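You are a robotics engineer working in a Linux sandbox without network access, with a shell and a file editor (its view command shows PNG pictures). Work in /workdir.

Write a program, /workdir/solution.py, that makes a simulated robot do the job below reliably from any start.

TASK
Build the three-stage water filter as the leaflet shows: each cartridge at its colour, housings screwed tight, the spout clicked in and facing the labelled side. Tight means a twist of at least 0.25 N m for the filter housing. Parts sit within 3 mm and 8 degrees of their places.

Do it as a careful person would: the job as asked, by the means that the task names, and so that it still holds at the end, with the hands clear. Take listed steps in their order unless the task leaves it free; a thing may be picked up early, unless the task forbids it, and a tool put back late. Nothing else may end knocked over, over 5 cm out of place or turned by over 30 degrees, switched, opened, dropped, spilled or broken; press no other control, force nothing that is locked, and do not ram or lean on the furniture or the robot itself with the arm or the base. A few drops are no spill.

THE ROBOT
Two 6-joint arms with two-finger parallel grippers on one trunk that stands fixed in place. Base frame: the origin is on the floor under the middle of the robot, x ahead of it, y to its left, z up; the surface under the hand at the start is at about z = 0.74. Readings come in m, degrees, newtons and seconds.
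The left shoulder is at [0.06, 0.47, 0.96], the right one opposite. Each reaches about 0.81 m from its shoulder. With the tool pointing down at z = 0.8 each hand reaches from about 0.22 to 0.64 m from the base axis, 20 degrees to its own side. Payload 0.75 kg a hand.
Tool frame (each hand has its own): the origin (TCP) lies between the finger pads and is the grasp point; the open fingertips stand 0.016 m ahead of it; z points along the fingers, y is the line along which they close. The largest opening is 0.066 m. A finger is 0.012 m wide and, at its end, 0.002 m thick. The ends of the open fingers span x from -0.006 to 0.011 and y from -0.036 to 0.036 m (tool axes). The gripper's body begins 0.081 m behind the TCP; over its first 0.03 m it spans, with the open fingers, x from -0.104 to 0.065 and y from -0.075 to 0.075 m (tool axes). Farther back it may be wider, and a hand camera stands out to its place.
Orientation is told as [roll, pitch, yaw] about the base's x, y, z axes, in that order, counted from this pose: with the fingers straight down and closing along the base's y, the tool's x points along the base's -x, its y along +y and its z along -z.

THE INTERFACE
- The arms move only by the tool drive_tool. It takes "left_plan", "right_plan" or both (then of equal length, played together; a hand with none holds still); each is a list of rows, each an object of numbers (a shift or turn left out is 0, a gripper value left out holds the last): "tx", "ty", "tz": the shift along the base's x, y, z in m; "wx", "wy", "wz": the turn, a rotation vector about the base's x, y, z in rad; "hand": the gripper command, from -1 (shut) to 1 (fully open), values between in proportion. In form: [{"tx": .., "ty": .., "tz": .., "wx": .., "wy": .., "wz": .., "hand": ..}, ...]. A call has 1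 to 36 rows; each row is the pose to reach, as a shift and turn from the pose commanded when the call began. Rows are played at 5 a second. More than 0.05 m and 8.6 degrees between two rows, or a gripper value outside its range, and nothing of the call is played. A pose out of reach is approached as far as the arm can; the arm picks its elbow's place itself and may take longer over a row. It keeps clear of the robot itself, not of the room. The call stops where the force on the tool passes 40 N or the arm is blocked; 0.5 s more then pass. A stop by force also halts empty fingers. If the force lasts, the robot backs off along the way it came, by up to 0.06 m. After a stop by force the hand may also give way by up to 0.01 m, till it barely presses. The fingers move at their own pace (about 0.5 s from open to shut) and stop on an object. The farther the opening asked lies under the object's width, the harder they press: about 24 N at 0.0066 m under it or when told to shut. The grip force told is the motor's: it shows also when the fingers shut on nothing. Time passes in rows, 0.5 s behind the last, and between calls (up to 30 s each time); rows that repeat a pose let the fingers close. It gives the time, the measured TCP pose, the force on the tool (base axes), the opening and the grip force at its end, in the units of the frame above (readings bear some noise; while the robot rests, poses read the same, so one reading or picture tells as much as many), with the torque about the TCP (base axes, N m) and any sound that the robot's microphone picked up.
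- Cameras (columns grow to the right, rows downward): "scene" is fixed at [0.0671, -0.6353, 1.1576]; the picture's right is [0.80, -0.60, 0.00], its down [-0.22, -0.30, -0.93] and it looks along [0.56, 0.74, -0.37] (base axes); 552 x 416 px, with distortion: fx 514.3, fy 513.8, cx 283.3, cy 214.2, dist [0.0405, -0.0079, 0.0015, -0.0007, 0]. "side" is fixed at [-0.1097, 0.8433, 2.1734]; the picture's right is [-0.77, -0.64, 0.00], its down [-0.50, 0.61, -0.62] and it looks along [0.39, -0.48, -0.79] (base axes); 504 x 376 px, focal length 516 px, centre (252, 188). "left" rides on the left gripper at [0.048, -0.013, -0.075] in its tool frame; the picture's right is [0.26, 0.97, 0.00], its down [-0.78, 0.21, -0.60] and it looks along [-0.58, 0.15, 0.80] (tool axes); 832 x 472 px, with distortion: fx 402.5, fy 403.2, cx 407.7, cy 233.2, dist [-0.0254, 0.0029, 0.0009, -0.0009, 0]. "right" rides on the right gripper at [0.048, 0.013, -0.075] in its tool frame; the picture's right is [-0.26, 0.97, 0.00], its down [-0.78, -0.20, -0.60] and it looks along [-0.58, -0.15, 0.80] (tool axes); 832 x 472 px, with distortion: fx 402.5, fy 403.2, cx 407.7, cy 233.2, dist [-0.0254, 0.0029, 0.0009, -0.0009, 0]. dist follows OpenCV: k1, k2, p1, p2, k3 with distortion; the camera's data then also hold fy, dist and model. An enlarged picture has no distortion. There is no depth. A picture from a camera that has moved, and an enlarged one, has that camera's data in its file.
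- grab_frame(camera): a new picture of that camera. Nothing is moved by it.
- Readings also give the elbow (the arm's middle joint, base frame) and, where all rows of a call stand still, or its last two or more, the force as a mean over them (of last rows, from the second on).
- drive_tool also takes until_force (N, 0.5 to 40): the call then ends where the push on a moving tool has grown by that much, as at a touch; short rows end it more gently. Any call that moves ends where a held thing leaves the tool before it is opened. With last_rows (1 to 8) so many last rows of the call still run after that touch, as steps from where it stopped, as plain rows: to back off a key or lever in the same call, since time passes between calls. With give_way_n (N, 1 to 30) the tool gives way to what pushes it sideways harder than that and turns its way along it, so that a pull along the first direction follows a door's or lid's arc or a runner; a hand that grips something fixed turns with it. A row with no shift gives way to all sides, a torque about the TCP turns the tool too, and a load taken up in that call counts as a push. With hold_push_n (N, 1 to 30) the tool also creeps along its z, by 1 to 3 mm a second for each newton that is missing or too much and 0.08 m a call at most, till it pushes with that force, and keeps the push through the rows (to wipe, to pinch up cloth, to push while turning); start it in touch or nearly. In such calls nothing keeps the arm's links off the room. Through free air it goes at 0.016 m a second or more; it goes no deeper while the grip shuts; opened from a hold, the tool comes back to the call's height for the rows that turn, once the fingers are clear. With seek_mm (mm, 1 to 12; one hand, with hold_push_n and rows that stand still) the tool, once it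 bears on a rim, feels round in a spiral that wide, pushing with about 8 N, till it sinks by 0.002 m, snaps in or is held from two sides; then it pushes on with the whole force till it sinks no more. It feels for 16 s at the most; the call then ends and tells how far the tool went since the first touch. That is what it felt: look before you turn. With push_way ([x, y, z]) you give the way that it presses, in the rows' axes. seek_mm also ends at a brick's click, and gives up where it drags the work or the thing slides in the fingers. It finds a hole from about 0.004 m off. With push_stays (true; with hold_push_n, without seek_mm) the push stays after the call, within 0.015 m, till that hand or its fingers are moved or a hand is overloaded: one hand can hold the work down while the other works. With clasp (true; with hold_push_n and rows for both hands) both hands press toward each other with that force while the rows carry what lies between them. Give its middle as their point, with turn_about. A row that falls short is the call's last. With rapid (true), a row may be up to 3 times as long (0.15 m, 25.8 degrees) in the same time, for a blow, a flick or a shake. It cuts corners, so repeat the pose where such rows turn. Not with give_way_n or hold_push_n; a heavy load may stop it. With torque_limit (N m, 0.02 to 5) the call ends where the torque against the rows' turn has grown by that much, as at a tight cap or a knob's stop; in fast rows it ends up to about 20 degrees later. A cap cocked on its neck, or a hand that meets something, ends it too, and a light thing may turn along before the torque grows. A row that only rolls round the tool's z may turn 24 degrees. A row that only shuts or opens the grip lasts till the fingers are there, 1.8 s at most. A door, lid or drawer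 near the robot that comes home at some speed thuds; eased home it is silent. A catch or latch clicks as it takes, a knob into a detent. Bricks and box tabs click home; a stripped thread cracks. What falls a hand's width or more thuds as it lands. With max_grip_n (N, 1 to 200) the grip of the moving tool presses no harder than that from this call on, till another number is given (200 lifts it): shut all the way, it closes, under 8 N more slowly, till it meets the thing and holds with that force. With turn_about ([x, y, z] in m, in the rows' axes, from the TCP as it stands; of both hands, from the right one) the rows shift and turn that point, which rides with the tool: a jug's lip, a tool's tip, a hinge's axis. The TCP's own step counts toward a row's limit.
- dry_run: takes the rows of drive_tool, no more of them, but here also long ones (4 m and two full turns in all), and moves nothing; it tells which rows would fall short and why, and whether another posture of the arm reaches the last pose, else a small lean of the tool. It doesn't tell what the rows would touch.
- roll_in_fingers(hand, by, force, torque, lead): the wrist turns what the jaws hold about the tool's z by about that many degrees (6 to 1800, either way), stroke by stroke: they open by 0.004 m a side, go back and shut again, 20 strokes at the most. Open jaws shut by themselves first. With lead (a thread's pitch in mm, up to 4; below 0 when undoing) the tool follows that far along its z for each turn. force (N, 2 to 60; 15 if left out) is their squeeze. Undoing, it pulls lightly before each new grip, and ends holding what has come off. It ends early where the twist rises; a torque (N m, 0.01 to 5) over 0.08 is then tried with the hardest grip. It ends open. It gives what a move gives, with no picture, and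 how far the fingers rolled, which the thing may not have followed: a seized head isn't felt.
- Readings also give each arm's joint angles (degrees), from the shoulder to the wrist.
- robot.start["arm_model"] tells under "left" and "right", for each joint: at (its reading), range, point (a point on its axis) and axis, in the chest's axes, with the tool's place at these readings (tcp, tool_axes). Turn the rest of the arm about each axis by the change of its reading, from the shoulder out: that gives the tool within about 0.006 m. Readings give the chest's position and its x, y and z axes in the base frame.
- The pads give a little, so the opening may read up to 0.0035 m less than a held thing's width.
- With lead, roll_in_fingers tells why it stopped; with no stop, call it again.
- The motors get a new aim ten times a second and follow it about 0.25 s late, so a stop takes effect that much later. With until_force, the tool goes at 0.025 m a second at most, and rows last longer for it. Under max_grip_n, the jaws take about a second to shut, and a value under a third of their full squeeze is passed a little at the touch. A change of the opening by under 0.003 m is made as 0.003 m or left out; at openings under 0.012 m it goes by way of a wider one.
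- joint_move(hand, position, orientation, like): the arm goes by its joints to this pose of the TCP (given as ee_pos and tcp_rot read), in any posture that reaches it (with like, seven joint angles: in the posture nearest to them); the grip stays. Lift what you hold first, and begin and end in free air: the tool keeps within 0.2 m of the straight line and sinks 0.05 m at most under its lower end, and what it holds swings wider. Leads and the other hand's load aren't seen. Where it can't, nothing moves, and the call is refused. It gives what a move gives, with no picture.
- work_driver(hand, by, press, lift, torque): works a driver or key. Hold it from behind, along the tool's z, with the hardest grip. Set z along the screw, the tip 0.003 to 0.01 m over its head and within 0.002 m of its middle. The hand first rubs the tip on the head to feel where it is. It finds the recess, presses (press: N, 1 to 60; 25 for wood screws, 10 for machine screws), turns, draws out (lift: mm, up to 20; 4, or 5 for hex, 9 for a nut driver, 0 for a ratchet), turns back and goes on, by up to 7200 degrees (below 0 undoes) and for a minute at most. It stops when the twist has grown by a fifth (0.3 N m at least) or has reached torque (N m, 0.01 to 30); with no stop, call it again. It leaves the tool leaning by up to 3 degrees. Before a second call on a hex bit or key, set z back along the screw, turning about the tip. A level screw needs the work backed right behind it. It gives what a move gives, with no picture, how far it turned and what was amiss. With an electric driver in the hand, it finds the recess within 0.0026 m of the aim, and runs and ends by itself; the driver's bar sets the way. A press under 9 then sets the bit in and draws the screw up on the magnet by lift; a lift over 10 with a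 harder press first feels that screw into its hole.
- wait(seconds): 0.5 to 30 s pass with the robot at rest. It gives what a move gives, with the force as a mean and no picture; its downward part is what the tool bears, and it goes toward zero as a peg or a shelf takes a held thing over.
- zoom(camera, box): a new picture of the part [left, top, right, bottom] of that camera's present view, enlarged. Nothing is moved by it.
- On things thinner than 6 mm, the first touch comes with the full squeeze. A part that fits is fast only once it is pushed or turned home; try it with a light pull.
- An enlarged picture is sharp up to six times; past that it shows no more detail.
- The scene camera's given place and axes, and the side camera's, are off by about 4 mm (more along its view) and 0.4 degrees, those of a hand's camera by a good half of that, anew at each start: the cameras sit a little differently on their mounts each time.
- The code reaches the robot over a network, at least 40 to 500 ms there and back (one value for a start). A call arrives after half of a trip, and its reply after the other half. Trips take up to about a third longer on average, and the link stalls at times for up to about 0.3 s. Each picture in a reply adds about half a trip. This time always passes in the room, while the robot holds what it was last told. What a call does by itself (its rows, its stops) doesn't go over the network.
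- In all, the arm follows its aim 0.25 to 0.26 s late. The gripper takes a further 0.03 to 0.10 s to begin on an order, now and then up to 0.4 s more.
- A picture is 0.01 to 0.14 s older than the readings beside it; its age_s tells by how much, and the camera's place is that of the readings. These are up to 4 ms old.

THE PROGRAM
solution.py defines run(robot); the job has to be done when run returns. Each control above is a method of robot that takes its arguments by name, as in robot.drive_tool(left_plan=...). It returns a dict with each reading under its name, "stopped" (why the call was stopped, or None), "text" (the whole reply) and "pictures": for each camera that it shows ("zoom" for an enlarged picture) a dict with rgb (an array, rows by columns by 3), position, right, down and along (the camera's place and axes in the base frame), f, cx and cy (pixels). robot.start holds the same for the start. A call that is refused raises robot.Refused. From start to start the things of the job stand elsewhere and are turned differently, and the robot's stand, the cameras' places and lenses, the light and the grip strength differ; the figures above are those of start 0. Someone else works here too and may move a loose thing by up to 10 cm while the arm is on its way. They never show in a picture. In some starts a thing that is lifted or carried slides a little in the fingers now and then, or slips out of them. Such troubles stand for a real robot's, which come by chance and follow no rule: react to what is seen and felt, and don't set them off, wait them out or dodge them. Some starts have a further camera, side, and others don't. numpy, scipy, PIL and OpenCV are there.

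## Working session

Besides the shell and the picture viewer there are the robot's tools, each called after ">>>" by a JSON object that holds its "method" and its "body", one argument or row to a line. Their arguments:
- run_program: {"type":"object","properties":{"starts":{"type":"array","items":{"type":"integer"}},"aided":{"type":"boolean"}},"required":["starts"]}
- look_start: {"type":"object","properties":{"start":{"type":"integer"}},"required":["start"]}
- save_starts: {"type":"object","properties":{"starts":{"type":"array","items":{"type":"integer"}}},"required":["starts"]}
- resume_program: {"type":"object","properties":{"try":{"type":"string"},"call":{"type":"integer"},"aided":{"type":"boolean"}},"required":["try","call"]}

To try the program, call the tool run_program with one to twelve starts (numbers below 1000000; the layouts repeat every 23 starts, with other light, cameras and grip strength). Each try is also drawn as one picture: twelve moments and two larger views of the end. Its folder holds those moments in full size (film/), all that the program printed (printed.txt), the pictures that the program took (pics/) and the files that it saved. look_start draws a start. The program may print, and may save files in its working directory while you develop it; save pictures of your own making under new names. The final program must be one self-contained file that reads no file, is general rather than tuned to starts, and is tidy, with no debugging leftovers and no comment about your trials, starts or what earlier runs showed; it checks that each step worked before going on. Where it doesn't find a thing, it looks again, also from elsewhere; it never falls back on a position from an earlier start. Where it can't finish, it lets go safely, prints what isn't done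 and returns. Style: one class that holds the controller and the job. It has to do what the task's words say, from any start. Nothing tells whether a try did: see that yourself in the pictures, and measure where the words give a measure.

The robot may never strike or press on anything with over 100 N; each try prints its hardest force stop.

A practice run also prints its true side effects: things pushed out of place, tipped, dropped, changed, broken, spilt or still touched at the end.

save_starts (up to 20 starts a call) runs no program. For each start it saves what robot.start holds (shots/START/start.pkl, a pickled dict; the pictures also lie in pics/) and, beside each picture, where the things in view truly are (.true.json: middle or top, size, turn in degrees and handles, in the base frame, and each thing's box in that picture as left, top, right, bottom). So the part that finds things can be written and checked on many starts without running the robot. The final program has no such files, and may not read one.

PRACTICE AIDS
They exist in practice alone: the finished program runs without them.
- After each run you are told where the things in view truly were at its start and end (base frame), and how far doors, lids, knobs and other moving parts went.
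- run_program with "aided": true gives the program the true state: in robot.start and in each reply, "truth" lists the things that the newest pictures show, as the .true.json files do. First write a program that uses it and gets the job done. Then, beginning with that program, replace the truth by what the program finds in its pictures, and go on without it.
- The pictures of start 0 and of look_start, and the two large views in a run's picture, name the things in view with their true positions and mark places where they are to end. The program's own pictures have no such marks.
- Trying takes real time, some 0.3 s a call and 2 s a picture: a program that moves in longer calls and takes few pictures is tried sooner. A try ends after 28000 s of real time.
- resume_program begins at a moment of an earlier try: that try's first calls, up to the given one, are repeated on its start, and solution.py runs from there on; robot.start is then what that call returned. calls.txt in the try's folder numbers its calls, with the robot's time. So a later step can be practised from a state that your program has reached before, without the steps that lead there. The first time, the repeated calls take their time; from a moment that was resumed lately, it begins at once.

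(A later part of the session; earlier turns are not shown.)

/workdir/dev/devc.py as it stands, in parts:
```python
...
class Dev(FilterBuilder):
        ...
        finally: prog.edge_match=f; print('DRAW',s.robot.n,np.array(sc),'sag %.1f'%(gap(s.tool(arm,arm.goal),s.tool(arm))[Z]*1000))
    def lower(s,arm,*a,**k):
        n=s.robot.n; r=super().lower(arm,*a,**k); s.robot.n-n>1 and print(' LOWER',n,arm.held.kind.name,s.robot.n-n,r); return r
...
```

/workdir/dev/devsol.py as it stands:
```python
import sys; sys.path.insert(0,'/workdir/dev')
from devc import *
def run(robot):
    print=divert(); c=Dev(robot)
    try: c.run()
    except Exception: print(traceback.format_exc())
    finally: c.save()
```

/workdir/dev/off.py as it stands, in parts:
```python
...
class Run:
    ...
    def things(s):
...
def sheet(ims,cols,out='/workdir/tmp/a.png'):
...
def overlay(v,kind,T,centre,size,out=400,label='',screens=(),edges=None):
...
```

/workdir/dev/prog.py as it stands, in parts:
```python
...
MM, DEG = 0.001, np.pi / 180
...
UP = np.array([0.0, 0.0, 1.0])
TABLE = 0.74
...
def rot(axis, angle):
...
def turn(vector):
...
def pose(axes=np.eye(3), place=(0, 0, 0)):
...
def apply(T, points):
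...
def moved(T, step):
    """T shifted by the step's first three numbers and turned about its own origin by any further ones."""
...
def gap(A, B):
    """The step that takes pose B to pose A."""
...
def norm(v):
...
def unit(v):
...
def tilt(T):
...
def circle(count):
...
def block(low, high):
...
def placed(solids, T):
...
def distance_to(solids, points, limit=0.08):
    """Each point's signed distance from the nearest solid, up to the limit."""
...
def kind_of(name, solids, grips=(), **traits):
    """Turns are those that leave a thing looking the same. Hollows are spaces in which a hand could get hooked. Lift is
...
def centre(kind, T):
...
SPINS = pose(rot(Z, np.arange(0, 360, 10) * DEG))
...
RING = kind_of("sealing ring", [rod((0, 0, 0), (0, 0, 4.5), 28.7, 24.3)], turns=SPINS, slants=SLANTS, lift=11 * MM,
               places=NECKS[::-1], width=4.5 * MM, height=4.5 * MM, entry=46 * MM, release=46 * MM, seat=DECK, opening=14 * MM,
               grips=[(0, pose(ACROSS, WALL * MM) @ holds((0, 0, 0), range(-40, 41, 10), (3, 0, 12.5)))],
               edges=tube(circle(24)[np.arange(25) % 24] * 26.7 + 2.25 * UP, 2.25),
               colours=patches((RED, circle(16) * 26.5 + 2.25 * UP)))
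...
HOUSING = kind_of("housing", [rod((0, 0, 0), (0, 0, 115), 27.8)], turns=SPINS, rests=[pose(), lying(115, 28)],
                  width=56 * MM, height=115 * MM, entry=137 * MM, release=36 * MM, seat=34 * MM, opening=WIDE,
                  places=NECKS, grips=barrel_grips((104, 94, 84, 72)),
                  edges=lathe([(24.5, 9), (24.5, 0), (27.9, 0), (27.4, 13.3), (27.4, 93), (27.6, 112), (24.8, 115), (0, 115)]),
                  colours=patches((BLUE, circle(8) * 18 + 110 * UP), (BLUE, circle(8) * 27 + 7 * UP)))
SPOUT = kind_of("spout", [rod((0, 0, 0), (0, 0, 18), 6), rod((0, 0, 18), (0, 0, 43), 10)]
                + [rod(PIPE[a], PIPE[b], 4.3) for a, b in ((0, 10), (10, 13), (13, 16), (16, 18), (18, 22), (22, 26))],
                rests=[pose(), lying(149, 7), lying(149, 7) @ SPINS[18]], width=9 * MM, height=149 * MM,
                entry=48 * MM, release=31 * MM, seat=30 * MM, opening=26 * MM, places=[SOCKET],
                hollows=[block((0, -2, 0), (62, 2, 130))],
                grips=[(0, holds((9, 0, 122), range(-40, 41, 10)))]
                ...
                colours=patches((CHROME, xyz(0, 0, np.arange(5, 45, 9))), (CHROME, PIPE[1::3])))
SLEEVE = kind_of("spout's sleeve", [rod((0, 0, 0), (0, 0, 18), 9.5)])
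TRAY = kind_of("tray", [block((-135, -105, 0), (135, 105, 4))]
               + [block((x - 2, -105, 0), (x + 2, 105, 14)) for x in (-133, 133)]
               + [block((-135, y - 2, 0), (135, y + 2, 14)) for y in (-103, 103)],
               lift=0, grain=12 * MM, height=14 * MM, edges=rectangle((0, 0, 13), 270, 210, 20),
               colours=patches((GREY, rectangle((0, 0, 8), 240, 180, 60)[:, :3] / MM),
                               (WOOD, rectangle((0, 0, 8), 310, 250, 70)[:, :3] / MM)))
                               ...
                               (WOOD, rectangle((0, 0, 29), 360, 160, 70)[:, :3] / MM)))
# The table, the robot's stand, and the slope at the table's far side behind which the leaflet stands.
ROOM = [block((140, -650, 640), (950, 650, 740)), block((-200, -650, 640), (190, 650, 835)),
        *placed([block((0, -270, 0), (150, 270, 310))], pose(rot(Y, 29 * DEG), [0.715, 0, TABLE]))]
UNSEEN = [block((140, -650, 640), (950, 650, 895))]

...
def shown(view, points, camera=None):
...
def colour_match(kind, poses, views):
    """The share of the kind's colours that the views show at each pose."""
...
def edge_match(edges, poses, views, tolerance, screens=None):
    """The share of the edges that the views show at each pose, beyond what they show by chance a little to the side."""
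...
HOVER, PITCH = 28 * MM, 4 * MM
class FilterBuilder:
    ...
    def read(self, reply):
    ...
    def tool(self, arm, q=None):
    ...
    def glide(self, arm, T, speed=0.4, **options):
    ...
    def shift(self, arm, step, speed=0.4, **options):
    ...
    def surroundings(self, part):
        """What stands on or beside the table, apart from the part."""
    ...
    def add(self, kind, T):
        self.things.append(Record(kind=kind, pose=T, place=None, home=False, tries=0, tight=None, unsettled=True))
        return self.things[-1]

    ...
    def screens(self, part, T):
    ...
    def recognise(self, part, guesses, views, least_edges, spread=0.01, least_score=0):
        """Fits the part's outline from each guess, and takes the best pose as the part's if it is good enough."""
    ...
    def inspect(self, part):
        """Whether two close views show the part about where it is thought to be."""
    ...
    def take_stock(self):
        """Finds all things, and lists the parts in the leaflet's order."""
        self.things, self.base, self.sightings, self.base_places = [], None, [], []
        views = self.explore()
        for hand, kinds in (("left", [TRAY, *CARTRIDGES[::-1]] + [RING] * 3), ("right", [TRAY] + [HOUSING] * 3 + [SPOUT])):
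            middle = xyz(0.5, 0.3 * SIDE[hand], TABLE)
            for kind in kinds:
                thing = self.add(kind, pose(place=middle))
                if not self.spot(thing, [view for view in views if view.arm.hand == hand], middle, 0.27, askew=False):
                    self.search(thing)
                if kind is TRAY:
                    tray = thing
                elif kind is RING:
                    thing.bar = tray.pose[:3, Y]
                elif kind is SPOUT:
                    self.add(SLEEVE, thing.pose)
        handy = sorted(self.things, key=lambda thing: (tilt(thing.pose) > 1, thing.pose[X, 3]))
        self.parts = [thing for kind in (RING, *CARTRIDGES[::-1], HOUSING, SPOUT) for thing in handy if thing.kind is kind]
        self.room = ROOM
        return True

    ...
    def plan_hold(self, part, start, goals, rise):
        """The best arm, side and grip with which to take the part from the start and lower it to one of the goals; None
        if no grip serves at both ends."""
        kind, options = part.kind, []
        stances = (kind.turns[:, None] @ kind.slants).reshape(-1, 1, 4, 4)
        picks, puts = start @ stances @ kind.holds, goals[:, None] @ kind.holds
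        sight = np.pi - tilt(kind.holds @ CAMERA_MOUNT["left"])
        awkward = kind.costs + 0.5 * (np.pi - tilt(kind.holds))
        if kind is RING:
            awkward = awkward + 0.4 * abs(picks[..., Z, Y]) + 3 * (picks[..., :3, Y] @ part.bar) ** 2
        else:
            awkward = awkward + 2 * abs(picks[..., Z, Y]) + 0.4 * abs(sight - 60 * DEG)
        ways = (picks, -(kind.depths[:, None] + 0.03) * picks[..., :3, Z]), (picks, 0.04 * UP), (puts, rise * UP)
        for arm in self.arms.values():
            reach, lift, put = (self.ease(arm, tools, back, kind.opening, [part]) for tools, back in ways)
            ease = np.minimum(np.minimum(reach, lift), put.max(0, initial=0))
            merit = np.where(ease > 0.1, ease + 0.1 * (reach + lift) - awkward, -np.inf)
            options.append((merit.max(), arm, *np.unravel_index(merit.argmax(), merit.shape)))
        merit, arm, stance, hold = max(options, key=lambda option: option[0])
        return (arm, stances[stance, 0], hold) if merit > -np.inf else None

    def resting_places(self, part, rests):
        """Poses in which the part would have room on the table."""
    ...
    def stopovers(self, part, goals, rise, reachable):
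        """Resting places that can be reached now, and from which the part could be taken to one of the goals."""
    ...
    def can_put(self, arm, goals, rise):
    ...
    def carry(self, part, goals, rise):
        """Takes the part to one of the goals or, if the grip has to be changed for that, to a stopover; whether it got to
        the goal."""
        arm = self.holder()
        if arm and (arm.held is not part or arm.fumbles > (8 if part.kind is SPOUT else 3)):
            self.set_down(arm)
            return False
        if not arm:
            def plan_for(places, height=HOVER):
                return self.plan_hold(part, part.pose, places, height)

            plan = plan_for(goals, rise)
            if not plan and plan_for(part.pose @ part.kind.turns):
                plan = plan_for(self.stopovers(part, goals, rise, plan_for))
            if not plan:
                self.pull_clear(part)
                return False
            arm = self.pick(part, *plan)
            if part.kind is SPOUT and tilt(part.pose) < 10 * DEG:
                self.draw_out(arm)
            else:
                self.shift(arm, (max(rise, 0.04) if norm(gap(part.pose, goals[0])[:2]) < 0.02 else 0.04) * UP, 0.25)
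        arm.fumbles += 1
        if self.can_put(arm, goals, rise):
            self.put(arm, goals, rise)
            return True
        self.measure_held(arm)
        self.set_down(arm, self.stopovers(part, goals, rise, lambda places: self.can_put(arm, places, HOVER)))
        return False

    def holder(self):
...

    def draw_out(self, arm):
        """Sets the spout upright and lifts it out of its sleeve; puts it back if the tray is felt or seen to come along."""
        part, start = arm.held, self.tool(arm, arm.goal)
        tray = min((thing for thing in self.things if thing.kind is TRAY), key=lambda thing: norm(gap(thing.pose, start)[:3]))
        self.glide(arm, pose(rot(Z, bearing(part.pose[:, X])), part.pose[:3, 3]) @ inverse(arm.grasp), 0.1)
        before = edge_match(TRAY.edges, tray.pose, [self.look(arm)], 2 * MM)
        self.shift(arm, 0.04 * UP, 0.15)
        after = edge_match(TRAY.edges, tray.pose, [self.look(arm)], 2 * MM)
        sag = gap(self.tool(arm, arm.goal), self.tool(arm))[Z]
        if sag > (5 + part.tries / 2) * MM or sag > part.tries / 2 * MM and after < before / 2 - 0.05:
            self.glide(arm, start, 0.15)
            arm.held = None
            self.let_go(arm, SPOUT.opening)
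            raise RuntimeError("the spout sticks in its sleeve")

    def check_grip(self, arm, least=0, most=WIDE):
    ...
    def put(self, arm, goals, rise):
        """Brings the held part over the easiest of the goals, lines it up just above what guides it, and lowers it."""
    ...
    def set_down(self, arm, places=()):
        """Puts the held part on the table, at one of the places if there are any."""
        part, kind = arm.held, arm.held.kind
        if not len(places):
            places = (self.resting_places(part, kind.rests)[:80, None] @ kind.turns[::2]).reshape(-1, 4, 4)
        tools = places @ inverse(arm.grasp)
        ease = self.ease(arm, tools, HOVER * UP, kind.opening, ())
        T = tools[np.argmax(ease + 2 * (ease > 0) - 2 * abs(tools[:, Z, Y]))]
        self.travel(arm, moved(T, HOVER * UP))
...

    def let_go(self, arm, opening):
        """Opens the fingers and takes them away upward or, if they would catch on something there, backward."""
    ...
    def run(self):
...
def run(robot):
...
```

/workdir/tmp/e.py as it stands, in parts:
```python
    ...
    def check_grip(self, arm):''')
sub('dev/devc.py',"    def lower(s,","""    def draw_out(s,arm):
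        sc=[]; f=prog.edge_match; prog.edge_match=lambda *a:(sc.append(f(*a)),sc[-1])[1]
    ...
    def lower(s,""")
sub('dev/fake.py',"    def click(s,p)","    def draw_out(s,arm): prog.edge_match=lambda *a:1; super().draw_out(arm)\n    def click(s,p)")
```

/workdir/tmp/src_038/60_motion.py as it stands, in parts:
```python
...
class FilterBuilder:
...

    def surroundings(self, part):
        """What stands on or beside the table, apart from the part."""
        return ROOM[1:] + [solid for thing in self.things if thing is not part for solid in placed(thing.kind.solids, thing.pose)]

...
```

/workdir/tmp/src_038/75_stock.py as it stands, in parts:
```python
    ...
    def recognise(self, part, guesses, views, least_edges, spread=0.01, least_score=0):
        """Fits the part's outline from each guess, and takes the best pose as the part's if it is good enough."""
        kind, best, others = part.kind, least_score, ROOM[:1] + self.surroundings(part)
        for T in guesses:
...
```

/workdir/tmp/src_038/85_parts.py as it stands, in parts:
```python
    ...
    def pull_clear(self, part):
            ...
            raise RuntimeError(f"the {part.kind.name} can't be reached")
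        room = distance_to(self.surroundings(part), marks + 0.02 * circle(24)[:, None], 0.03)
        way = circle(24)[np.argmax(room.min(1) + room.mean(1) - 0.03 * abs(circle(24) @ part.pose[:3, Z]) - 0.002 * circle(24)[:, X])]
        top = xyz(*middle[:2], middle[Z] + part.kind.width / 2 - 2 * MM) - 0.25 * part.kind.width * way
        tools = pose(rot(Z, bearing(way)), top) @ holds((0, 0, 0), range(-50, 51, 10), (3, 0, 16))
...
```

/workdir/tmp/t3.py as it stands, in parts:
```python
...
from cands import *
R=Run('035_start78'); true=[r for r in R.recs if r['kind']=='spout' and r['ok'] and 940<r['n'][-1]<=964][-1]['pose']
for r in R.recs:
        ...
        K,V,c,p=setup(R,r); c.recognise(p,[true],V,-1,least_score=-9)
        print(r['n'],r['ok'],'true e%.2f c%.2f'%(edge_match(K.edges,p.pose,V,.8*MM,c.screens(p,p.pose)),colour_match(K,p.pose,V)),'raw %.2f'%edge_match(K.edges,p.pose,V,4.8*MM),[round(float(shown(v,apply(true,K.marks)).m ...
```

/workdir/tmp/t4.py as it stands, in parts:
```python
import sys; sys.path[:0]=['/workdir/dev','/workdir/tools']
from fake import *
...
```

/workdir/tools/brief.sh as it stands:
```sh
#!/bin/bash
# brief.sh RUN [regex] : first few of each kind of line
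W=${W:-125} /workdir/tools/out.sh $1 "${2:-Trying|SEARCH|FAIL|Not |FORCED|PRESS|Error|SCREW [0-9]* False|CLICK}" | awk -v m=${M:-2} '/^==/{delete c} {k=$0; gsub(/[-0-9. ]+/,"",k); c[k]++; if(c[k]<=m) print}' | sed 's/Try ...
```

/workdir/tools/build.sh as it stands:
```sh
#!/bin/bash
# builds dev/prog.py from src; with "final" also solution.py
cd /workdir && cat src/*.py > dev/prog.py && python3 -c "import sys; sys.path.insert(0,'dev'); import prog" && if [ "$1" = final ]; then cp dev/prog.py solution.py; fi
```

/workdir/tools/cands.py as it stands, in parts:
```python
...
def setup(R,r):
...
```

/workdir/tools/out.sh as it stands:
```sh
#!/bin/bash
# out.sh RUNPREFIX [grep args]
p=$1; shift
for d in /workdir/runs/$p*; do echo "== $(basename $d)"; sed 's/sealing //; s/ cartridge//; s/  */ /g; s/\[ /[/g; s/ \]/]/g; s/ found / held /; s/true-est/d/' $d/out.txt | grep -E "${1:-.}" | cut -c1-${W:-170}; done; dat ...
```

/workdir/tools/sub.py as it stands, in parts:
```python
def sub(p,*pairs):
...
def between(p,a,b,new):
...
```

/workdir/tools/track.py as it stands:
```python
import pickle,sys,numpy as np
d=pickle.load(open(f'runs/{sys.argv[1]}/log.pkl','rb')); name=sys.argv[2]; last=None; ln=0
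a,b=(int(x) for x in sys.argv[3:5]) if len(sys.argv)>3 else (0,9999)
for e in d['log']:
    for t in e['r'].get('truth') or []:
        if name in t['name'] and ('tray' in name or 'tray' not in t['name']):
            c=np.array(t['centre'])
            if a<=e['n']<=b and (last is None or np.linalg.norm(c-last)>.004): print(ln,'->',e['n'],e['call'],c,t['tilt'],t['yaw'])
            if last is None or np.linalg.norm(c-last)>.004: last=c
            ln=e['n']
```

```bash
cd /workdir; cp -r src tmp/src_038; diff tmp/src_033/90_job.py src/90_job.py; cat tools/sub.py; cat > tmp/e1.py <<'E'
import sys; sys.path.insert(0,'/workdir/tools')
from sub import *
p='/workdir/src/85_parts.py'
sub(p,'''        awkward = kind.costs + 0.5 * (np.pi - tilt(kind.holds))
        if kind is RING:
            awkward = awkward + 0.4 * abs(picks[..., Z, Y]) + 3 * (picks[..., :3, Y] @ part.bar) ** 2
''','''        awkward = kind.costs + 0.5 * (np.pi - tilt(kind.holds)) + 3 * (picks[..., :3, Y] @ part.bar) ** 2
        if kind is RING:
            awkward = awkward + 0.4 * abs(picks[..., Z, Y])
''',
'''            plan = plan_for(goals, rise)
''','''            if part.kind is HOUSING:
                part.bar = self.rim_under(part)
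            plan = plan_for(goals, rise)
''',
'''                self.draw_out(arm)
            else:
                self.shift(arm, (max(rise, 0.04) if norm(gap(part.pose, goals[0])[:2]) < 0.02 else 0.04) * UP, 0.25)
''','''                self.draw_out(arm)
            elif part.kind is HOUSING and part.bar.any():
                self.lever_off(arm)
            else:
                self.lift(arm, max(rise, 0.04) if norm(gap(part.pose, goals[0])[:2]) < 0.02 else 0.04)
''',
'''        self.set_down(arm, self.stopovers(part, goals, rise, lambda places: self.can_put(arm, places, HOVER)))
        return False
''','''        turned = goals[0] @ SPINS[np.r_[-4:23]]
        if part.kind is SPOUT and self.can_put(arm, turned, rise):
            self.put(arm, turned, rise)
        else:
            self.set_down(arm, self.stopovers(part, goals, rise, lambda places: self.can_put(arm, places, HOVER)))
        return False
''',
'''    def draw_out(self, arm):
''','''    def sag(self, arm):
        return gap(self.tool(arm, arm.goal), self.tool(arm))[Z]

    def put_back(self, arm, start):
        kind = arm.held.kind
        self.glide(arm, start, 0.15)
        arm.held = None
        self.let_go(arm, kind.opening)
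        raise RuntimeError(f"the {kind.name} sticks to what it stands on")

    def lift(self, arm, height):
        """Lifts the part; puts it back if more than its own weight hangs on the arm."""
        start = self.tool(arm, arm.goal)
        self.shift(arm, 0.04 * UP, 0.25)
        if self.sag(arm) > (7.5 + arm.held.tries / 4) * MM:
            self.put_back(arm, start)
        if height > 0.04:
            self.glide(arm, moved(start, height * UP), 0.25)

    def rim_under(self, part):
        """The direction of a tray's rim that a housing stands astride, clockwise round the tray; else zero."""
        if part.kind is HOUSING and tilt(part.pose) < 10 * DEG:
            for tray in (thing.pose for thing in self.things if thing.kind is TRAY):
                for rim in placed(TRAY.solids[1:], tray):
                    if distance_to([rim], part.pose[:3, 3]) < 22 * MM:
                        return unit(np.cross(UP, gap(tray, rim.frame)[:3]))
        return np.zeros(3)

    def lever_off(self, arm):
        """Presses the tray down through a housing that is wedged on its rim, and tips the housing inward till it stops
        prying the fingers apart."""
        part, start = arm.held, self.tool(arm, arm.goal)
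        pivot = part.pose[:3, 3] + 0.05 * UP
        for angle in np.r_[0, 15, 22:39:2] * DEG:
            self.glide(arm, pose(turn(angle * part.bar), pivot) @ moved(start, -pivot), 0.05, push=-25 * UP)
            if angle > 15 * DEG and arm.width < HOUSING.width + 1 * MM:
                self.glide(arm, moved(start, 0.04 * UP), 0.15)
                return
        self.put_back(arm, start)

    def draw_out(self, arm):
''',
'''        sag = gap(self.tool(arm, arm.goal), self.tool(arm))[Z]
''','''        sag = self.sag(arm)
''',
'''            self.glide(arm, start, 0.15)
            arm.held = None
            self.let_go(arm, SPOUT.opening)
            raise RuntimeError("the spout sticks in its sleeve")
''','''            self.put_back(arm, start)
''',
'''            places = (self.resting_places(part, kind.rests)[:80, None] @ kind.turns[::2]).reshape(-1, 4, 4)
''','''            rests = [ARCHED, *kind.rests[1:]] if kind is SPOUT else kind.rests
            places = (self.resting_places(part, rests)[:80, None] @ kind.turns[::2]).reshape(-1, 4, 4)
''',
'''self.lift(arm, max(rise, 0.04) if norm(gap(part.pose, goals[0])[:2]) < 0.02 else 0.04)''','''self.lift(arm, rise if norm(gap(part.pose, goals[0])[:2]) < 0.02 else 0.04)''')
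sub('/workdir/src/40_kinds.py','''SLEEVE = kind_of(''','''# The spout can't stand by itself. Where it can't be laid flat, it is set down on its foot and its outlet.
ARCHED = pose(rot(Y, 60 * DEG), [-0.06, 0, 5.5 * MM])
SLEEVE = kind_of(''')
sub('/workdir/src/70_looking.py','''        self.things.append(Record(kind=kind, pose=T, place=None, home=False, tries=0, tight=None, unsettled=True))
''','''        """Notes a thing. Its bar is the direction of a ridge that it rests on; the fingers are to close across that."""
        self.things.append(Record(kind=kind, pose=T, bar=np.zeros(3), place=None, home=False, tries=0, tight=None, unsettled=True))
''')
sub('/workdir/src/75_stock.py','''key=lambda thing: (tilt(thing.pose) > 1, thing.pose[X, 3]))''','''key=lambda thing: (tilt(thing.pose) > 1 or self.rim_under(thing).any(), thing.pose[X, 3]))''')
E
python3 tmp/e1.py; grep -n "set_down" src/90_job.py; python3 -c "
import sys; sys.path.insert(0,'dev')
import subprocess; subprocess.run('tools/build.sh')
from prog import *
m=apply(ARCHED,SPOUT.marks)*1000; print(m[m[:,0]<0,2].min(),m[m[:,0]>40,2].min(),m.min(0),m.max(0))"
```

```text
20c20
<         if kind is RING and miss[Z] > 2.2 * MM:
---
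>         if kind is RING and (miss[Z] > 2.2 * MM or tilt(part.pose) > (3 + part.tries / 3) * DEG):
def sub(p,*pairs):
    p='/workdir/'+p; s=open(p).read()
    for a,b in zip(pairs[::2],pairs[1::2]):
        assert a in s,(p,a)
        s=s.replace(a,b)
    open(p,'w').write(s)
def between(p,a,b,new):
    p='/workdir/'+p; s=open(p).read(); i=s.index(a); j=s.index(b,i+1) if b else len(s); open(p,'w').write(s[:i]+new+s[j:])
83:                    self.set_down(arm, self.resting_places(arm.held))Traceback (most recent call last):
  File "/workdir/tmp/e1.py", line 4, in <module>
    sub(p,'''        awkward = kind.costs + 0.5 * (np.pi - tilt(kind.holds))
    ~~~^^^^^^^^^^^^^^^^^^^^^^^^^^^^^^^^^^^^^^^^^^^^^^^^^^^^^^^^^^^^^^^^^^^^^
            if kind is RING:
            ^^^^^^^^^^^^^^^^
    ...<83 lines>...
    ''',
    ^^^^
    '''self.lift(arm, max(rise, 0.04) if norm(gap(part.pose, goals[0])[:2]) < 0.02 else 0.04)''','''self.lift(arm, rise if norm(gap(part.pose, goals[0])[:2]) < 0.02 else 0.04)''')
    ^^^^^^^^^^^^^^^^^^^^^^^^^^^^^^^^^^^^^^^^^^^^^^^^^^^^^^^^^^^^^^^^^^^^^^^^^^^^^^^^^^^^^^^^^^^^^^^^^^^^^^^^^^^^^^^^^^^^^^^^^^^^^^^^^^^^^^^^^^^^^^^^^^^^^^^^^^^^^^^^^^^^^^^^^^^^^^^
  File "/workdir/tools/sub.py", line 2, in sub
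    p='/workdir/'+p; s=open(p).read()
                       ~~~~^^^
FileNotFoundError: [Errno 2] No such file or directory: '/workdir//workdir/src/85_parts.py'
Traceback (most recent call last):
  File "<string>", line 5, in <module>
    m=apply(ARCHED,SPOUT.marks)*1000; print(m[m[:,0]<0,2].min(),m[m[:,0]>40,2].min(),m.min(0),m.max(0))
            ^^^^^^
NameError: name 'ARCHED' is not defined
```

```bash
cd /workdir; sed -i "s#'/workdir/src/#'src/#g" tmp/e1.py; cat >> tmp/e1.py <<'E'
sub('src/90_job.py','self.set_down(arm, self.resting_places(arm.held))','self.set_down(arm)')
E
python3 tmp/e1.py; tools/build.sh; python3 -c "
import sys; sys.path.insert(0,'dev')
from prog import *
m=apply(ARCHED,SPOUT.marks)*1000; print(m[m[:,0]<0,2].min(),m[m[:,0]>40,2].min(),m.min(0),m.max(0))"; python3 -m pyflakes dev/prog.py 2>&1 | head; python3 -m pylint --version 2>&1 | head -1; awk 'length>132' dev/prog.py
```

```text
0.3038981133906601 0.13452140953762373 [-62.99999266 -10.           0.13452141] [92.71910464 10.         70.71042473]
python3.13: No module named pyflakes
python3.13: No module named pylint
        way = circle(24)[np.argmax(room.min(1) + room.mean(1) - 0.03 * abs(circle(24) @ part.pose[:3, Z]) - 0.002 * circle(24)[:, X])]
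```

```bash
cd /workdir; cat > tools/lint.py <<'E'
"""static check of names and call arities in dev/prog.py"""
import ast, sys, inspect, builtins, symtable
sys.path.insert(0,'/workdir/dev'); import prog
src=open('/workdir/dev/prog.py').read(); tree=ast.parse(src)
for n in ast.walk(tree):
    if isinstance(n,ast.Call):
        f=None; extra=0
        if isinstance(n.func,ast.Name) and inspect.isfunction(getattr(prog,n.func.id,None)): f=getattr(prog,n.func.id)
        elif isinstance(n.func,ast.Attribute) and isinstance(n.func.value,ast.Name) and n.func.value.id=='self':
            f=getattr(prog.FilterBuilder,n.func.attr,None); extra=1
            if f is None: print('no method',n.lineno,n.func.attr)
        if f and not any(isinstance(a,ast.Starred) for a in n.args):
            try: inspect.signature(f).bind(*[0]*(len(n.args)+extra),**{k.arg:0 for k in n.keywords if k.arg})
            except TypeError as e: print('arity',n.lineno,f.__name__,e)
def walk(t):
    for s in t.get_symbols():
        if s.is_global() and s.is_referenced() and not hasattr(prog,s.get_name()) and not hasattr(builtins,s.get_name()): print('undefined',t.get_name(),s.get_name())
    for c in t.get_children(): walk(c)
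walk(symtable.symtable(src,'p','exec'))
import re
for name in [k for k in vars(prog) if not k.startswith('__')]+[k for k in vars(prog.FilterBuilder) if not k.startswith('__')]:
    if len(re.findall(r'\b%s\b'%name,src))<2: print('unused',name)
print('lines',src.count('\n'),'longest',max(map(len,src.split('\n'))))
E
python3 tools/lint.py
cat > tmp/t5.py <<'E'
import sys; sys.path.insert(0,'/workdir/tools')
from cands import *
R=Run('035_start78'); true=[r for r in R.recs if r['kind']=='spout' and r['ok'] and 940<r['n'][-1]<=964][-1]['pose']
print(true)
for r in R.recs:
    if r['kind']=='spout' and r['by']=='spot' and 680<r['n'][-1]<945 and len(r['n'])==5:
        K,V,c,p=setup(R,r); found=r['pose']; g0=r['guesses'][0]
        c.recognise(p,[true],V,-1,least_score=-9); T=p.pose
        others=ROOM[:1]+c.surroundings(p)
        d=[norm(apply(g,K.marks)-apply(T,K.marks)).mean()*1000 for g in r['guesses']]
        print(r['n'][0],r['ok'],'true e%.2f c%.2f'%(edge_match(K.edges,T,V,.8*MM,c.screens(p,T)),colour_match(K,T,V)),'bur %.2f'%np.mean(distance_to(others, apply(T, K.marks)) < -6 * MM),'nearest guess %.0f'%min(d),centre(K,g0),[round(float(shown(v,apply(true,K.marks)).mean()),1) for v in V])
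E
OMP_NUM_THREADS=1 python3 tmp/t5.py
```

```text
undefined top x
undefined top y
undefined top z
undefined top name
undefined top colour
undefined top a
undefined top b
undefined top cost
undefined top side
undefined top radius
undefined top top
lines 1683 longest 134
[[ 0.01  0.07 -1.    0.32]
 [ 1.    0.01  0.01 -0.24]
 [ 0.01 -1.   -0.07  0.75]
 [ 0.    0.    0.    1.  ]]
685 False true e0.48 c0.88 bur 0.35 nearest guess 1 [ 0.3  -0.23  0.81] [0.6, 0.6, 1.0, 0.7, 1.0]
697 False true e0.43 c0.86 bur 0.35 nearest guess 1 [ 0.3  -0.23  0.81] [0.9, 1.0, 0.5, 0.3, 1.0]
709 True true e0.53 c0.79 bur 0.35 nearest guess 4 [ 0.3  -0.23  0.81] [0.7, 0.0, 0.5, 0.4, 0.0]
725 True true e0.33 c0.74 bur 0.35 nearest guess 117 [ 0.3  -0.23  0.81] [0.0, 0.0, 1.0, 0.0, 0.0]
741 False true e0.26 c0.16 bur 0.25 nearest guess 110 [ 0.3  -0.23  0.81] [0.0, 0.3, 0.0, 0.8, 0.0]
763 False true e0.33 c0.81 bur 0.33 nearest guess 2 [ 0.3  -0.23  0.81] [1.0, 1.0, 0.9, 1.0, 1.0]
775 False true e0.43 c0.89 bur 0.35 nearest guess 1 [ 0.3  -0.23  0.81] [0.5, 0.5, 0.4, 1.0, 0.4]
789 True true e0.50 c0.78 bur 0.33 nearest guess 6 [ 0.3  -0.23  0.81] [1.0, 0.0, 0.2, 0.0, 0.6]
804 False true e0.37 c0.78 bur 0.40 nearest guess 116 [ 0.3  -0.23  0.81] [0.0, 0.1, 0.2, 0.1, 1.0]
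815 True true e0.07 c0.34 bur 0.49 nearest guess 123 [ 0.3  -0.23  0.81] [0.0, 0.0, 0.0, 1.0, 0.0]
841 False true e0.38 c0.81 bur 0.35 nearest guess 2 [ 0.3  -0.23  0.81] [1.0, 0.7, 1.0, 1.0, 1.0]
852 False true e0.34 c0.80 bur 0.35 nearest guess 2 [ 0.3  -0.23  0.81] [0.7, 1.0, 1.0, 0.4, 0.4]
863 True true e0.36 c0.79 bur 0.35 nearest guess 4 [ 0.3  -0.23  0.81] [0.2, 0.2, 0.2, 0.8, 0.0]
878 False true e0.36 c0.74 bur 0.35 nearest guess 115 [ 0.3  -0.23  0.81] [0.0, 0.1, 0.3, 0.1, 0.2]
891 False true e0.17 c0.23 bur 0.34 nearest guess 115 [ 0.3  -0.23  0.81] [0.0, 1.0, 0.0, 0.0, 0.0]
914 False true e0.41 c0.92 bur 0.35 nearest guess 1 [ 0.3  -0.23  0.81] [1.0, 1.0, 0.6, 1.0, 0.8]
926 False true e0.34 c0.77 bur 0.35 nearest guess 4 [ 0.3  -0.23  0.81] [0.4, 1.0, 0.6, 0.2, 0.7]
```

```bash
cd /workdir; cat > tmp/e2.py <<'E'
import sys; sys.path.insert(0,'/workdir/tools')
from sub import *
sub('src/60_motion.py','''    def surroundings(self, part):
        """What stands on or beside the table, apart from the part."""
        return ROOM[1:] + [solid''','''    def surroundings(self, part, room=ROOM[1:]):
        """What stands on or beside the table, apart from the part."""
        return room + [solid''')
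sub('src/75_stock.py','ROOM[:1] + self.surroundings(part)','self.surroundings(part, ROOM[:1])')
sub('src/85_parts.py','''        room = distance_to(self.surroundings(part), marks + 0.02 * circle(24)[:, None], 0.03)
        way = circle(24)[np.argmax(room.min(1) + room.mean(1) - 0.03 * abs(circle(24) @ part.pose[:3, Z]) - 0.002 * circle(24)[:, X])]
''','''        ways = circle(24)
        room = distance_to(self.surroundings(part), marks + 0.02 * ways[:, None], 0.03)
        way = ways[np.argmax(room.min(1) + room.mean(1) - 0.03 * abs(ways @ part.pose[:3, Z]) - 0.002 * ways[:, X])]
''')
E
python3 tmp/e2.py; tools/build.sh
cat > tmp/t6.py <<'E'
import sys; sys.path.insert(0,'/workdir/tools')
from cands import *
R=Run('035_start78'); true=[r for r in R.recs if r['kind']=='spout' and r['ok'] and 940<r['n'][-1]<=964][-1]['pose']
for r in R.recs:
    if r['kind']=='spout' and r['by']=='spot' and 680<r['n'][-1]<945:
        K,V,c,p=setup(R,r)
        ok=c.recognise(p,r['guesses'],V,.38 if len(V)==5 else .53,least_score=.68); T=p.pose
        print(r['n'][0],len(V),r['ok'],ok,'e%.2f c%.2f'%(edge_match(K.edges,T,V,.8*MM,c.screens(p,T)),colour_match(K,T,V)),'off %.0f'%(norm(apply(true,K.marks)-apply(T,K.marks)).mean()*1000))
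E
OMP_NUM_THREADS=1 python3 tmp/t6.py
```

```text
680 2 False False e0.02 c0.19 off 115
685 5 False True e0.49 c0.87 off 2
697 5 False True e0.44 c0.86 off 2
709 5 True True e0.54 c0.80 off 20
720 2 False True e0.59 c0.77 off 2
725 5 True True e0.40 c0.74 off 140
736 2 False True e0.55 c0.68 off 46
741 5 False False e-0.03 c0.07 off 115
758 2 False True e0.62 c0.79 off 2
763 5 False False e-0.01 c0.24 off 115
775 5 False True e0.44 c0.89 off 1
789 5 True True e0.51 c0.75 off 6
799 2 False True e0.57 c0.39 off 514
804 5 False False e0.04 c0.15 off 115
815 5 True True e0.55 c0.71 off 929
825 2 False False e-0.01 c0.02 off 929
836 2 False True e0.60 c0.78 off 3
841 5 False True e0.43 c0.83 off 1
852 5 False False e-0.02 c0.26 off 115
863 5 True True e0.46 c0.83 off 504
873 2 False False e-0.01 c0.19 off 492
878 5 False True e0.40 c0.73 off 530
891 5 False False e0.08 c0.20 off 115
909 2 False True e0.64 c0.77 off 3
914 5 False True e0.42 c0.92 off 2
926 5 False False e-0.00 c0.29 off 115
```

```bash
cd /workdir; cat > tmp/t7.py <<'E'
import sys; sys.path.insert(0,'/workdir/tools')
from cands import *
R=Run('035_start78'); ims=[]
for r in R.recs:
    if r['kind']=='spout' and r['by']=='spot' and r['n'][0] in(720,736,799,878,725,863):
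        K,V,c,p=setup(R,r)
        ok=c.recognise(p,r['guesses'],V,.38 if len(V)==5 else .53,least_score=.68); T=p.pose; m=apply(T,K.marks)
        print(r['n'][0],m.min(0)*1000,m.max(0)*1000)
        v=max(V,key=lambda v:shown(v,m).mean()); ims.append(overlay(v,K,T,np.array([.028,0,.075]),.3,400,str(r['n'][0])))
sheet(ims,3)
E
OMP_NUM_THREADS=1 python3 tmp/t7.py
```

```text
720 [ 168.33 -247.5   737.12] [ 317.21 -171.59  757.75]
725 [ 285.08 -252.25  733.36] [ 371.65 -231.32  878.89]
736 [ 167.22 -305.31  739.7 ] [ 315.78 -228.56  760.86]
799 [ 690.55 -196.67  735.29] [742.   -45.25 807.86]
863 [ 682.45 -267.01  736.33] [ 741.   -117.    790.34]
878 [ 691.08 -151.34  735.66] [740.68   3.14 792.13]
```

View /workdir/tmp/a.png

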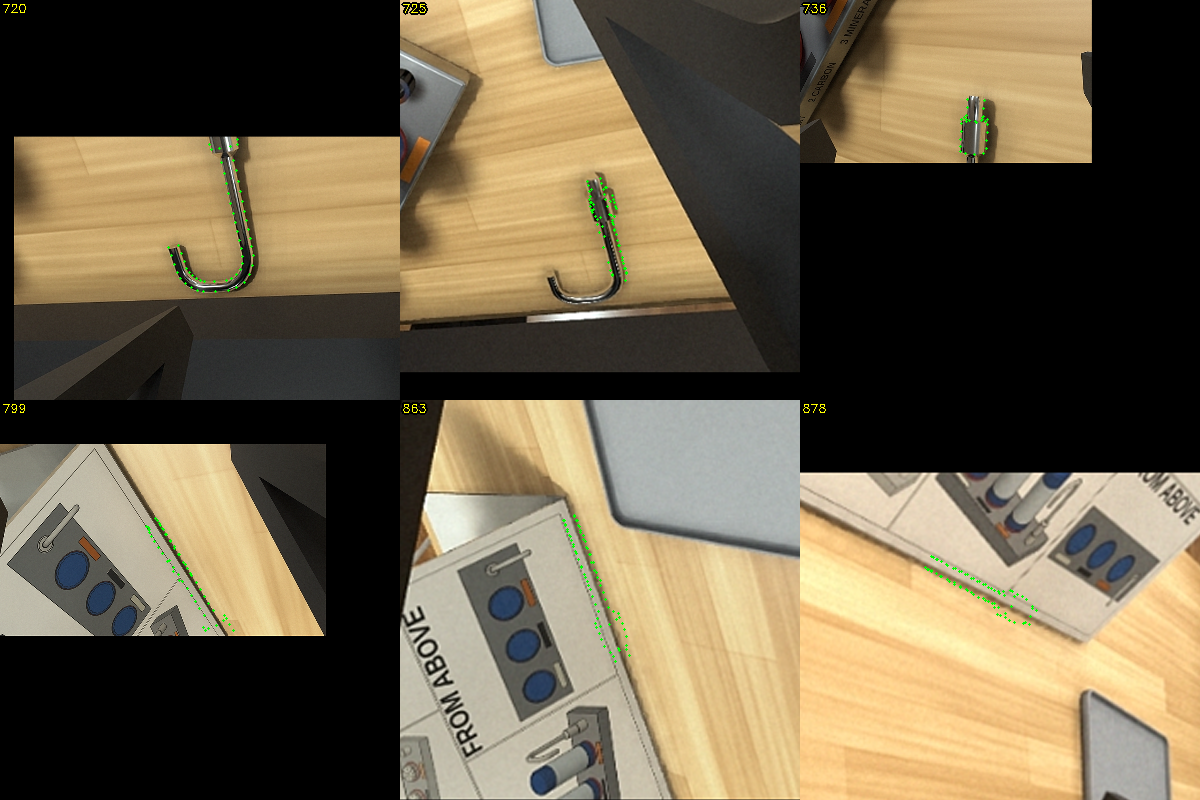

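```bash
cd /workdir; cat > tmp/e3.py <<'E'
import sys; sys.path.insert(0,'/workdir/tools')
from sub import *
between('src/40_kinds.py',"# The table, the robot's stand,","UNSEEN =",'''# The table, the slope at its far side behind which the leaflet stands, and the robot's stand, which moves give a berth.
FIXTURES = [block((140, -650, 640), (950, 650, 740)),
            *placed([block((0, -270, 0), (150, 270, 310))], pose(rot(Y, 29 * DEG), [0.715, 0, TABLE])),
            block((-200, -650, 640), (165, 650, 835))]
ROOM = FIXTURES[:2] + placed(FIXTURES[2:], pose(place=[25 * MM, 0, 0]))
''')
sub('src/40_kinds.py',"and the robot's stand, which moves give a berth.","and the robot's stand.")
sub('src/75_stock.py','self.surroundings(part, ROOM[:1])','self.surroundings(part, FIXTURES)')
sub('dev/fake.py','key=lambda thing: (tilt(thing.pose) > 1, thing.pose[X, 3])','key=lambda thing: (tilt(thing.pose) > 1 or s.rim_under(thing).any(), thing.pose[X, 3])')
sub('dev/devc.py','''    def lower(s,arm''','''    def lift(s,arm,h):
        try: super().lift(arm,h)
        finally: s.sag(arm)>.005 and print('SAG',s.robot.n,'%.1f'%(s.sag(arm)*1000))
    def lever_off(s,arm):
        n=s.robot.n
        try: super().lever_off(arm)
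        finally: print('LEVER',n,[(round(e['r'][arm.hand+'_width']*1000),round(norm(np.array(e['r'][arm.hand+'_contact_force'])))) for e in s.robot.log[n:]])
    def lower(s,arm''')
E
python3 tmp/e3.py; tools/build.sh; grep -n "ROOM" dev/prog.py; export OMP_NUM_THREADS=1; python3 tmp/t6.py | awk '$4=="True"'; python3 dev/fake.py 1 17 | cut -c1-400; python3 tools/fakenew.py 117 137 157 177 | cut -c1-300
```

```text
519:ROOM = FIXTURES[:2] + placed(FIXTURES[2:], pose(place=[25 * MM, 0, 0]))
758:        self.room, self.things, self.parts, self.base = ROOM + UNSEEN, [], [], None
871:    def surroundings(self, part, room=ROOM[1:]):
1126:                self.room = ROOM + UNSEEN
1168:        self.room = ROOM
685 5 False True e0.49 c0.87 off 2
697 5 False True e0.44 c0.86 off 2
709 5 True True e0.54 c0.80 off 20
720 2 False True e0.59 c0.77 off 2
725 5 True True e0.40 c0.74 off 140
736 2 False True e0.55 c0.68 off 46
758 2 False True e0.62 c0.79 off 2
775 5 False True e0.44 c0.89 off 1
789 5 True True e0.51 c0.75 off 6
815 5 True True e0.55 c0.71 off 929
836 2 False True e0.60 c0.78 off 3
841 5 False True e0.43 c0.83 off 1
863 5 True True e0.42 c0.71 off 492
909 2 False True e0.64 c0.77 off 3
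914 5 False True e0.42 c0.92 off 2
17 [363.   1. -63.] .. rL10/10^14 rL0/0_15 rL10/0_15 oL20/20_62 bL0/0_62 wL20/20_62 hR30/30_84 hR20/20_72 hR10/10_72 sR0/0o122 !The filter is built. | 289 calls 947s cpu 18
117 OK [489. -13.  92.] [ 331.  -12. -114.] ....... rL0/0_15 rL0/0_15 rL20/0_15 oL20/20_62 bL0/0_62 wL20/20_62 hR30/30_84 hR20/20_72 hR0/0_72 sR0/0o122
137 OK [483. -15. -73.] [360.   8. -74.] .. rL0/0_15 rL0/0_15 rL20/0_15 oL20/20_62 bL0/0_62 wL20/20_62 hR30/30_84 hR20/20_72 hR0/0_72 sR0/0o122
157 OK [523.  -9.  -8.] [345. -48. -64.] ... rL20/20^13 rL0/0_15 rL10/0_15 oL30/30_62 bL10/10_62 wL20/20_62 hR20/20_72 hR20/20_72 hR0/0_72 sR0/0o122
177 OK [488.  -9. 143.] [ 340.    1. -114.] ...... rL0/0_15 rL0/0_15 rL10/0_15 oL10/10_62 bL0/0_62 wL20/20_62 hR40/40_94 hR20/20_72 hR0/0_72 sR10/10o122
```

```bash
cd /workdir; tools/build.sh; cp dev/devsol.py solution.py
```

```text
(no output)
```

>>> {"method": "run_program", "body": {
  "starts": [40,63],
  "aided": true
}}

```text
start 40: the program ran to its end; ended at 1695 s after 690 calls; force stops 0; side effects: none; picture: runs/039_start40/film.png
truly, at the start (base frame, m): filter base middle [0.505, -0.015, 0.77], turned -34.0 degrees; sealing ring middle [0.468, 0.259, 0.753], turned -99.0 degrees; white filter cartridge middle [0.657, 0.324, 0.79], turned -99.0 degrees; sealing ring middle [0.555, 0.245, 0.753], turned -99.0 degrees; black filter cartridge middle [0.483, 0.352, 0.79], turned -99.0 degrees; sealing ring middle [0.642, 0.231, 0.753], turned -99.0 degrees; orange filter cartridge middle [0.57, 0.338, 0.79], turned -99.0 degrees; filter housing middle [0.424, -0.307, 0.802], turned -9.0 degrees; filter housing middle [0.556, -0.273, 0.801], turned -88.0 degrees; filter housing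 middle [0.644, -0.27, 0.801], turned -88.0 degrees; filter spout middle [0.559, -0.373, 0.818], turned -88.0 degrees; cartridge tray middle [0.562, 0.289, 0.747], turned -99.0 degrees; housing tray middle [0.558, -0.318, 0.751], turned -88.0 degrees
truly, at the end (base frame, m): filter base middle [0.336, -0.039, 0.77], turned -58.0 degrees; sealing ring middle [0.368, -0.09, 0.771], turned 165.0 degrees; white filter cartridge middle [0.278, 0.053, 0.831], turned 171.0 degrees; sealing ring middle [0.323, -0.018, 0.771], turned -140.0 degrees; black filter cartridge middle [0.323, -0.019, 0.831], turned -54.0 degrees; sealing ring middle [0.278, 0.052, 0.771], turned -140.0 degrees; orange filter cartridge middle [0.368, -0.09, 0.831], turned -85.0 degrees; filter housing middle [0.368, -0.09, 0.831], turned -9.0 degrees; filter housing middle [0.279, 0.052, 0.831], turned 0.0 degrees; filter housing middle [0.323, -0.019, 0.831], turned -26.0 degrees; filter spout middle [0.378, -0.161, 0.846], turned -57.0 degrees; housing tray middle [0.557, -0.317, 0.751], turned -87.0 degrees; cartridge tray middle [0.562, 0.289, 0.747], turned -99.0 degrees

start 63: the program ran to its end; ended at 1511 s after 616 calls; force stops 0; side effects: none; picture: runs/039_start63/film.png
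truly, at the start (base frame, m): filter base middle [0.505, -0.015, 0.77], turned -34.0 degrees; sealing ring middle [0.468, 0.259, 0.753], turned -99.0 degrees; white filter cartridge middle [0.657, 0.325, 0.79], turned -99.0 degrees; sealing ring middle [0.555, 0.245, 0.753], turned -99.0 degrees; black filter cartridge middle [0.483, 0.353, 0.79], turned -99.0 degrees; sealing ring middle [0.642, 0.231, 0.753], turned -99.0 degrees; orange filter cartridge middle [0.57, 0.339, 0.79], turned -99.0 degrees; filter housing middle [0.424, -0.307, 0.802], turned -9.0 degrees; filter housing middle [0.556, -0.273, 0.801], turned -88.0 degrees; filter housing middle [0.644, -0.269, 0.801], turned -88.0 degrees; filter spout middle [0.559, -0.373, 0.818], turned -88.0 degrees; housing tray middle [0.558, -0.318, 0.751], turned -88.0 degrees
truly, at the end (base frame, m): filter base middle [0.334, -0.04, 0.77], turned -56.0 degrees; sealing ring middle [0.366, -0.089, 0.771], turned 177.0 degrees; white filter cartridge middle [0.275, 0.051, 0.831], turned 174.0 degrees; sealing ring middle [0.32, -0.019, 0.771], turned -131.0 degrees; black filter cartridge middle [0.321, -0.021, 0.831], turned -90.0 degrees; sealing ring middle [0.275, 0.049, 0.771], turned -139.0 degrees; orange filter cartridge middle [0.367, -0.09, 0.831], turned -73.0 degrees; filter housing middle [0.367, -0.09, 0.831], turned -4.0 degrees; filter housing middle [0.274, 0.05, 0.831], turned -17.0 degrees; filter housing middle [0.321, -0.02, 0.831], turned -26.0 degrees; filter spout middle [0.378, -0.16, 0.846], turned -58.0 degrees; housing tray middle [0.553, -0.318, 0.751], turned -88.0 degrees; cartridge tray middle [0.561, 0.289, 0.747], turned -99.0 degrees
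```

```bash
cd /workdir; M=3 W=200 tools/brief.sh 039 'Trying|SEARCH|FAIL|Not |STOP|PRESS|Error|LOWER|DRAW|built|LEVER|SAG|HEARD|SCREW'
```

```text
== 039_start40
PRESS 137
PRESS 212
SCREW 395 True 0.15 0.15 0.15! 0.4!
SCREW 476 True 0.15 0.15 0.15! 0.4!
LEVER 491 [(55, 19), (60, 14), (61, 14), (66, 16), (66, 22), (66, 25), (66, 17), (55, 7), (55, 10)]
SCREW 556 True 0.15 0.15 0.15! 0.4!
DRAW 580 [0.03 -0.19] sag 0.4
! the spout sticks to what it stands on.
DRAW 606 [0.02 -0.05] sag 0.8
! the spout sticks to what it stands on.
 rec 617 spot spout FAIL v2 e0.01 c0.20 est [401.5 13.1 75.9] t2.6 yaw -30.5 d [-14.3 -18.1 0.1] t24.0
SEARCH 617 spout
 LOWER 653 spout 3 True
HEARD 681 snap
The filter is built.
== 039_start63
 LOWER 137 ring 7 False
 LOWER 346 housing 5 False
SCREW 393 True 0.15 0.15 0.15! 0.4!
 LOWER 430 housing 3 False
SCREW 468 True 0.15 0.15 0.15! 0.4!
LEVER 481 [(55, 19), (59, 15), (59, 13), (64, 13), (66, 12), (66, 21), (66, 21), (55, 6), (55, 10)]
SCREW 553 True 0.15 0.15 0.15! 0.4!
DRAW 572 [0.37 0.21] sag 1.6
HEARD 607 snap
The filter is built.
09:05
```

```bash
cd /workdir; grep -H DRAW runs/03*/out.txt | sed 's#runs/##; s#/out.txt:DRAW##' | tr '\n' ';'; echo; sed -n '/HOME 5[56]/,$p' runs/039_start40/out.txt | cut -c1-170; python3 tools/track.py 039_start40 spout 570 620 | cut -c1-150 | head -40
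```

```text
032_start23 619 [0.32 0.44] sag 1.7;032_start25 663 [0.38 0.31] sag 2.5;032_start28 563 [0.39 0.35] sag 0.7;032_start30 798 [0.41 0.29] sag 1.5;032_start35 637 [0.44 0.32] sag 1.2;032_start41 551 [0.44 0.39] sag 1.2;033_start2 851 [0.39 0.38] sag 2.7;033_start47 798 [0.37 0.39] sag 1.9;033_start5 615 [0.17 0.34] sag 0.2;033_start52 554 [0.38 0.32] sag 1.2;033_start57 521 [0.38 0.22] sag 1.9;034_start46 591 [0.45 0.26] sag 0.0;034_start48 694 [0.01 0.21] sag 1.8;034_start49 604 [0.42 0.23] sag 1.3;034_start53 661 [0.37 0.47] sag 0.6;034_start54 586 [0.31 0.44] sag 2.0;034_start59 555 [0.16 0.47] sag 0.9;035_start70 582 [0.42 0.3 ] sag 1.6;035_start73 585 [0.38 0.34] sag 2.0;035_start74 605 [0.42 0.3 ] sag 0.3;035_start75 598 [0.37 0.18] sag 0.7;035_start78 654 [0.41 0.47] sag 2.1;035_start78 1054 [0.41 0.46] sag 2.3;035_start79 591 [0.34 0.32] sag -0.1;035_start80 574 [0.33 0.26] sag 1.6;035_start83 584 [0.45 0.29] sag 0.9;035_start84 623 [0.24 0.19] sag -0.4;035_start85 692 [0.25 0.09] sag 0.6;035_start88 596 [0.37 0.36] sag 2.3;039_start40 580 [ 0.03 -0.19] sag 0.4;039_start40 606 [ 0.02 -0.05] sag 0.8;039_start63 572 [0.37 0.21] sag 1.6;
HOME 560 housing
 rec 564 inspect spout OK v2 e0.75 c0.45 est [401.   12.   77.6] t2.3 yaw -29.8 true-est [0.1 1.5 0.4] t2.0
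HOLD 564 spout right lean 2/0 camz 0.0 z122 q [11. 39. 69. -1. 71.  4.] slant 0
  settle 567 r [-1.7 -0.9 -0.5] -> [ 0.3  0.6 -1.5] 4
DRAW 580 [ 0.03 -0.19] sag 0.4
Trying again, since the spout sticks to what it stands on.
 rec 587 inspect base OK v2 e0.65 c0.57 est [-0.  -0.  30.5] t0.5 true-est [ 0.   0.  -0.5] t0.0
 rec 591 inspect spout OK v2 e0.70 c0.69 est [401.7  13.   77.5] t2.8 yaw -30.9 true-est [-1.4  1.   0.5] t2.0
HOLD 591 spout right lean 3/0 camz 0.0 z122 q [11. 39. 69. -2. 70.  6.] slant 0
DRAW 606 [ 0.02 -0.05] sag 0.8
Trying again, since the spout sticks to what it stands on.
 rec 613 spot base OK v2 e0.57 c0.50 est [ 0.   0.  30.5] t0.7 true-est [-0.  -0.  -0.5] t0.0
 rec 617 spot spout FAIL v2 e0.01 c0.20 est [401.5  13.1  75.9] t2.6 yaw -30.5 true-est [-14.3 -18.1   0.1] t24.0
SEARCH 617 spout
 rec 629 spot spout OK v5 e0.56 c0.73 est [386.9  -5.   75.5] t23.7 yaw -23.4 true-est [0.3 0.  0.5] t24.0
 rec 633 inspect spout OK v2 e0.76 c0.68 est [386.9  -5.   75.2] t23.9 yaw -23.4 true-est [0.3 0.  0.8] t24.0
HOLD 633 spout right lean 24/0 camz 0.0 z122 q [ 17.  22. 102. -19.  36.  18.] slant 0
 rec 647 found spout OK v3 e0.73 c0.36 est [124.7 -25.5 147.5] t2.5 yaw 0.9 true-est [-0.4 -0.2  0.5] t2.0
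  settle 648 r [-3.1 -0.3 -1.8] -> [0.7 0.7 1.5] 5
 LOWER 653 spout 3 True
 rec 663 found spout OK v3 e0.61 c0.54 est [125.  -30.  112.3] t2.5 yaw -2.9 true-est [0.2 0.1 1.7] t1.0
 rec 672 inspect spout OK v2 e0.75 c0.50 est [125.1 -30.9 105.2] t2.5 yaw 0.3 true-est [ 0.4 -0.3  0.8] t3.0
HEARD 681 snap
CLICK 672 682 True [-3, -2, 3, 4, 7, 9, 10, 15, 19, -5]
 rec 687 inspect spout OK v2 e0.76 c0.48 est [124.7 -28.3 104. ] t0.5 yaw -0.4 true-est [ 1.1 -0.8  2. ] t0.0
HOME 687 spout
STEP 687 advance ok t1689 [334. -38. -57.] trust [0.77 0.85 0.85 0.86]
The filter is built.
cpu 165 calls 690 t 1695
575 -> 576 drive_tool [ 0.564 -0.371  0.859] 1 -88.0
577 -> 578 drive_tool [ 0.561 -0.372  0.819] 1 -88.0
601 -> 602 drive_tool [ 0.565 -0.371  0.859] 1 -88.0
603 -> 604 drive_tool [ 0.565 -0.372  0.838] 1 -88.0
604 -> 605 drive_tool [ 0.537 -0.37   0.816] 23 -84.0
```

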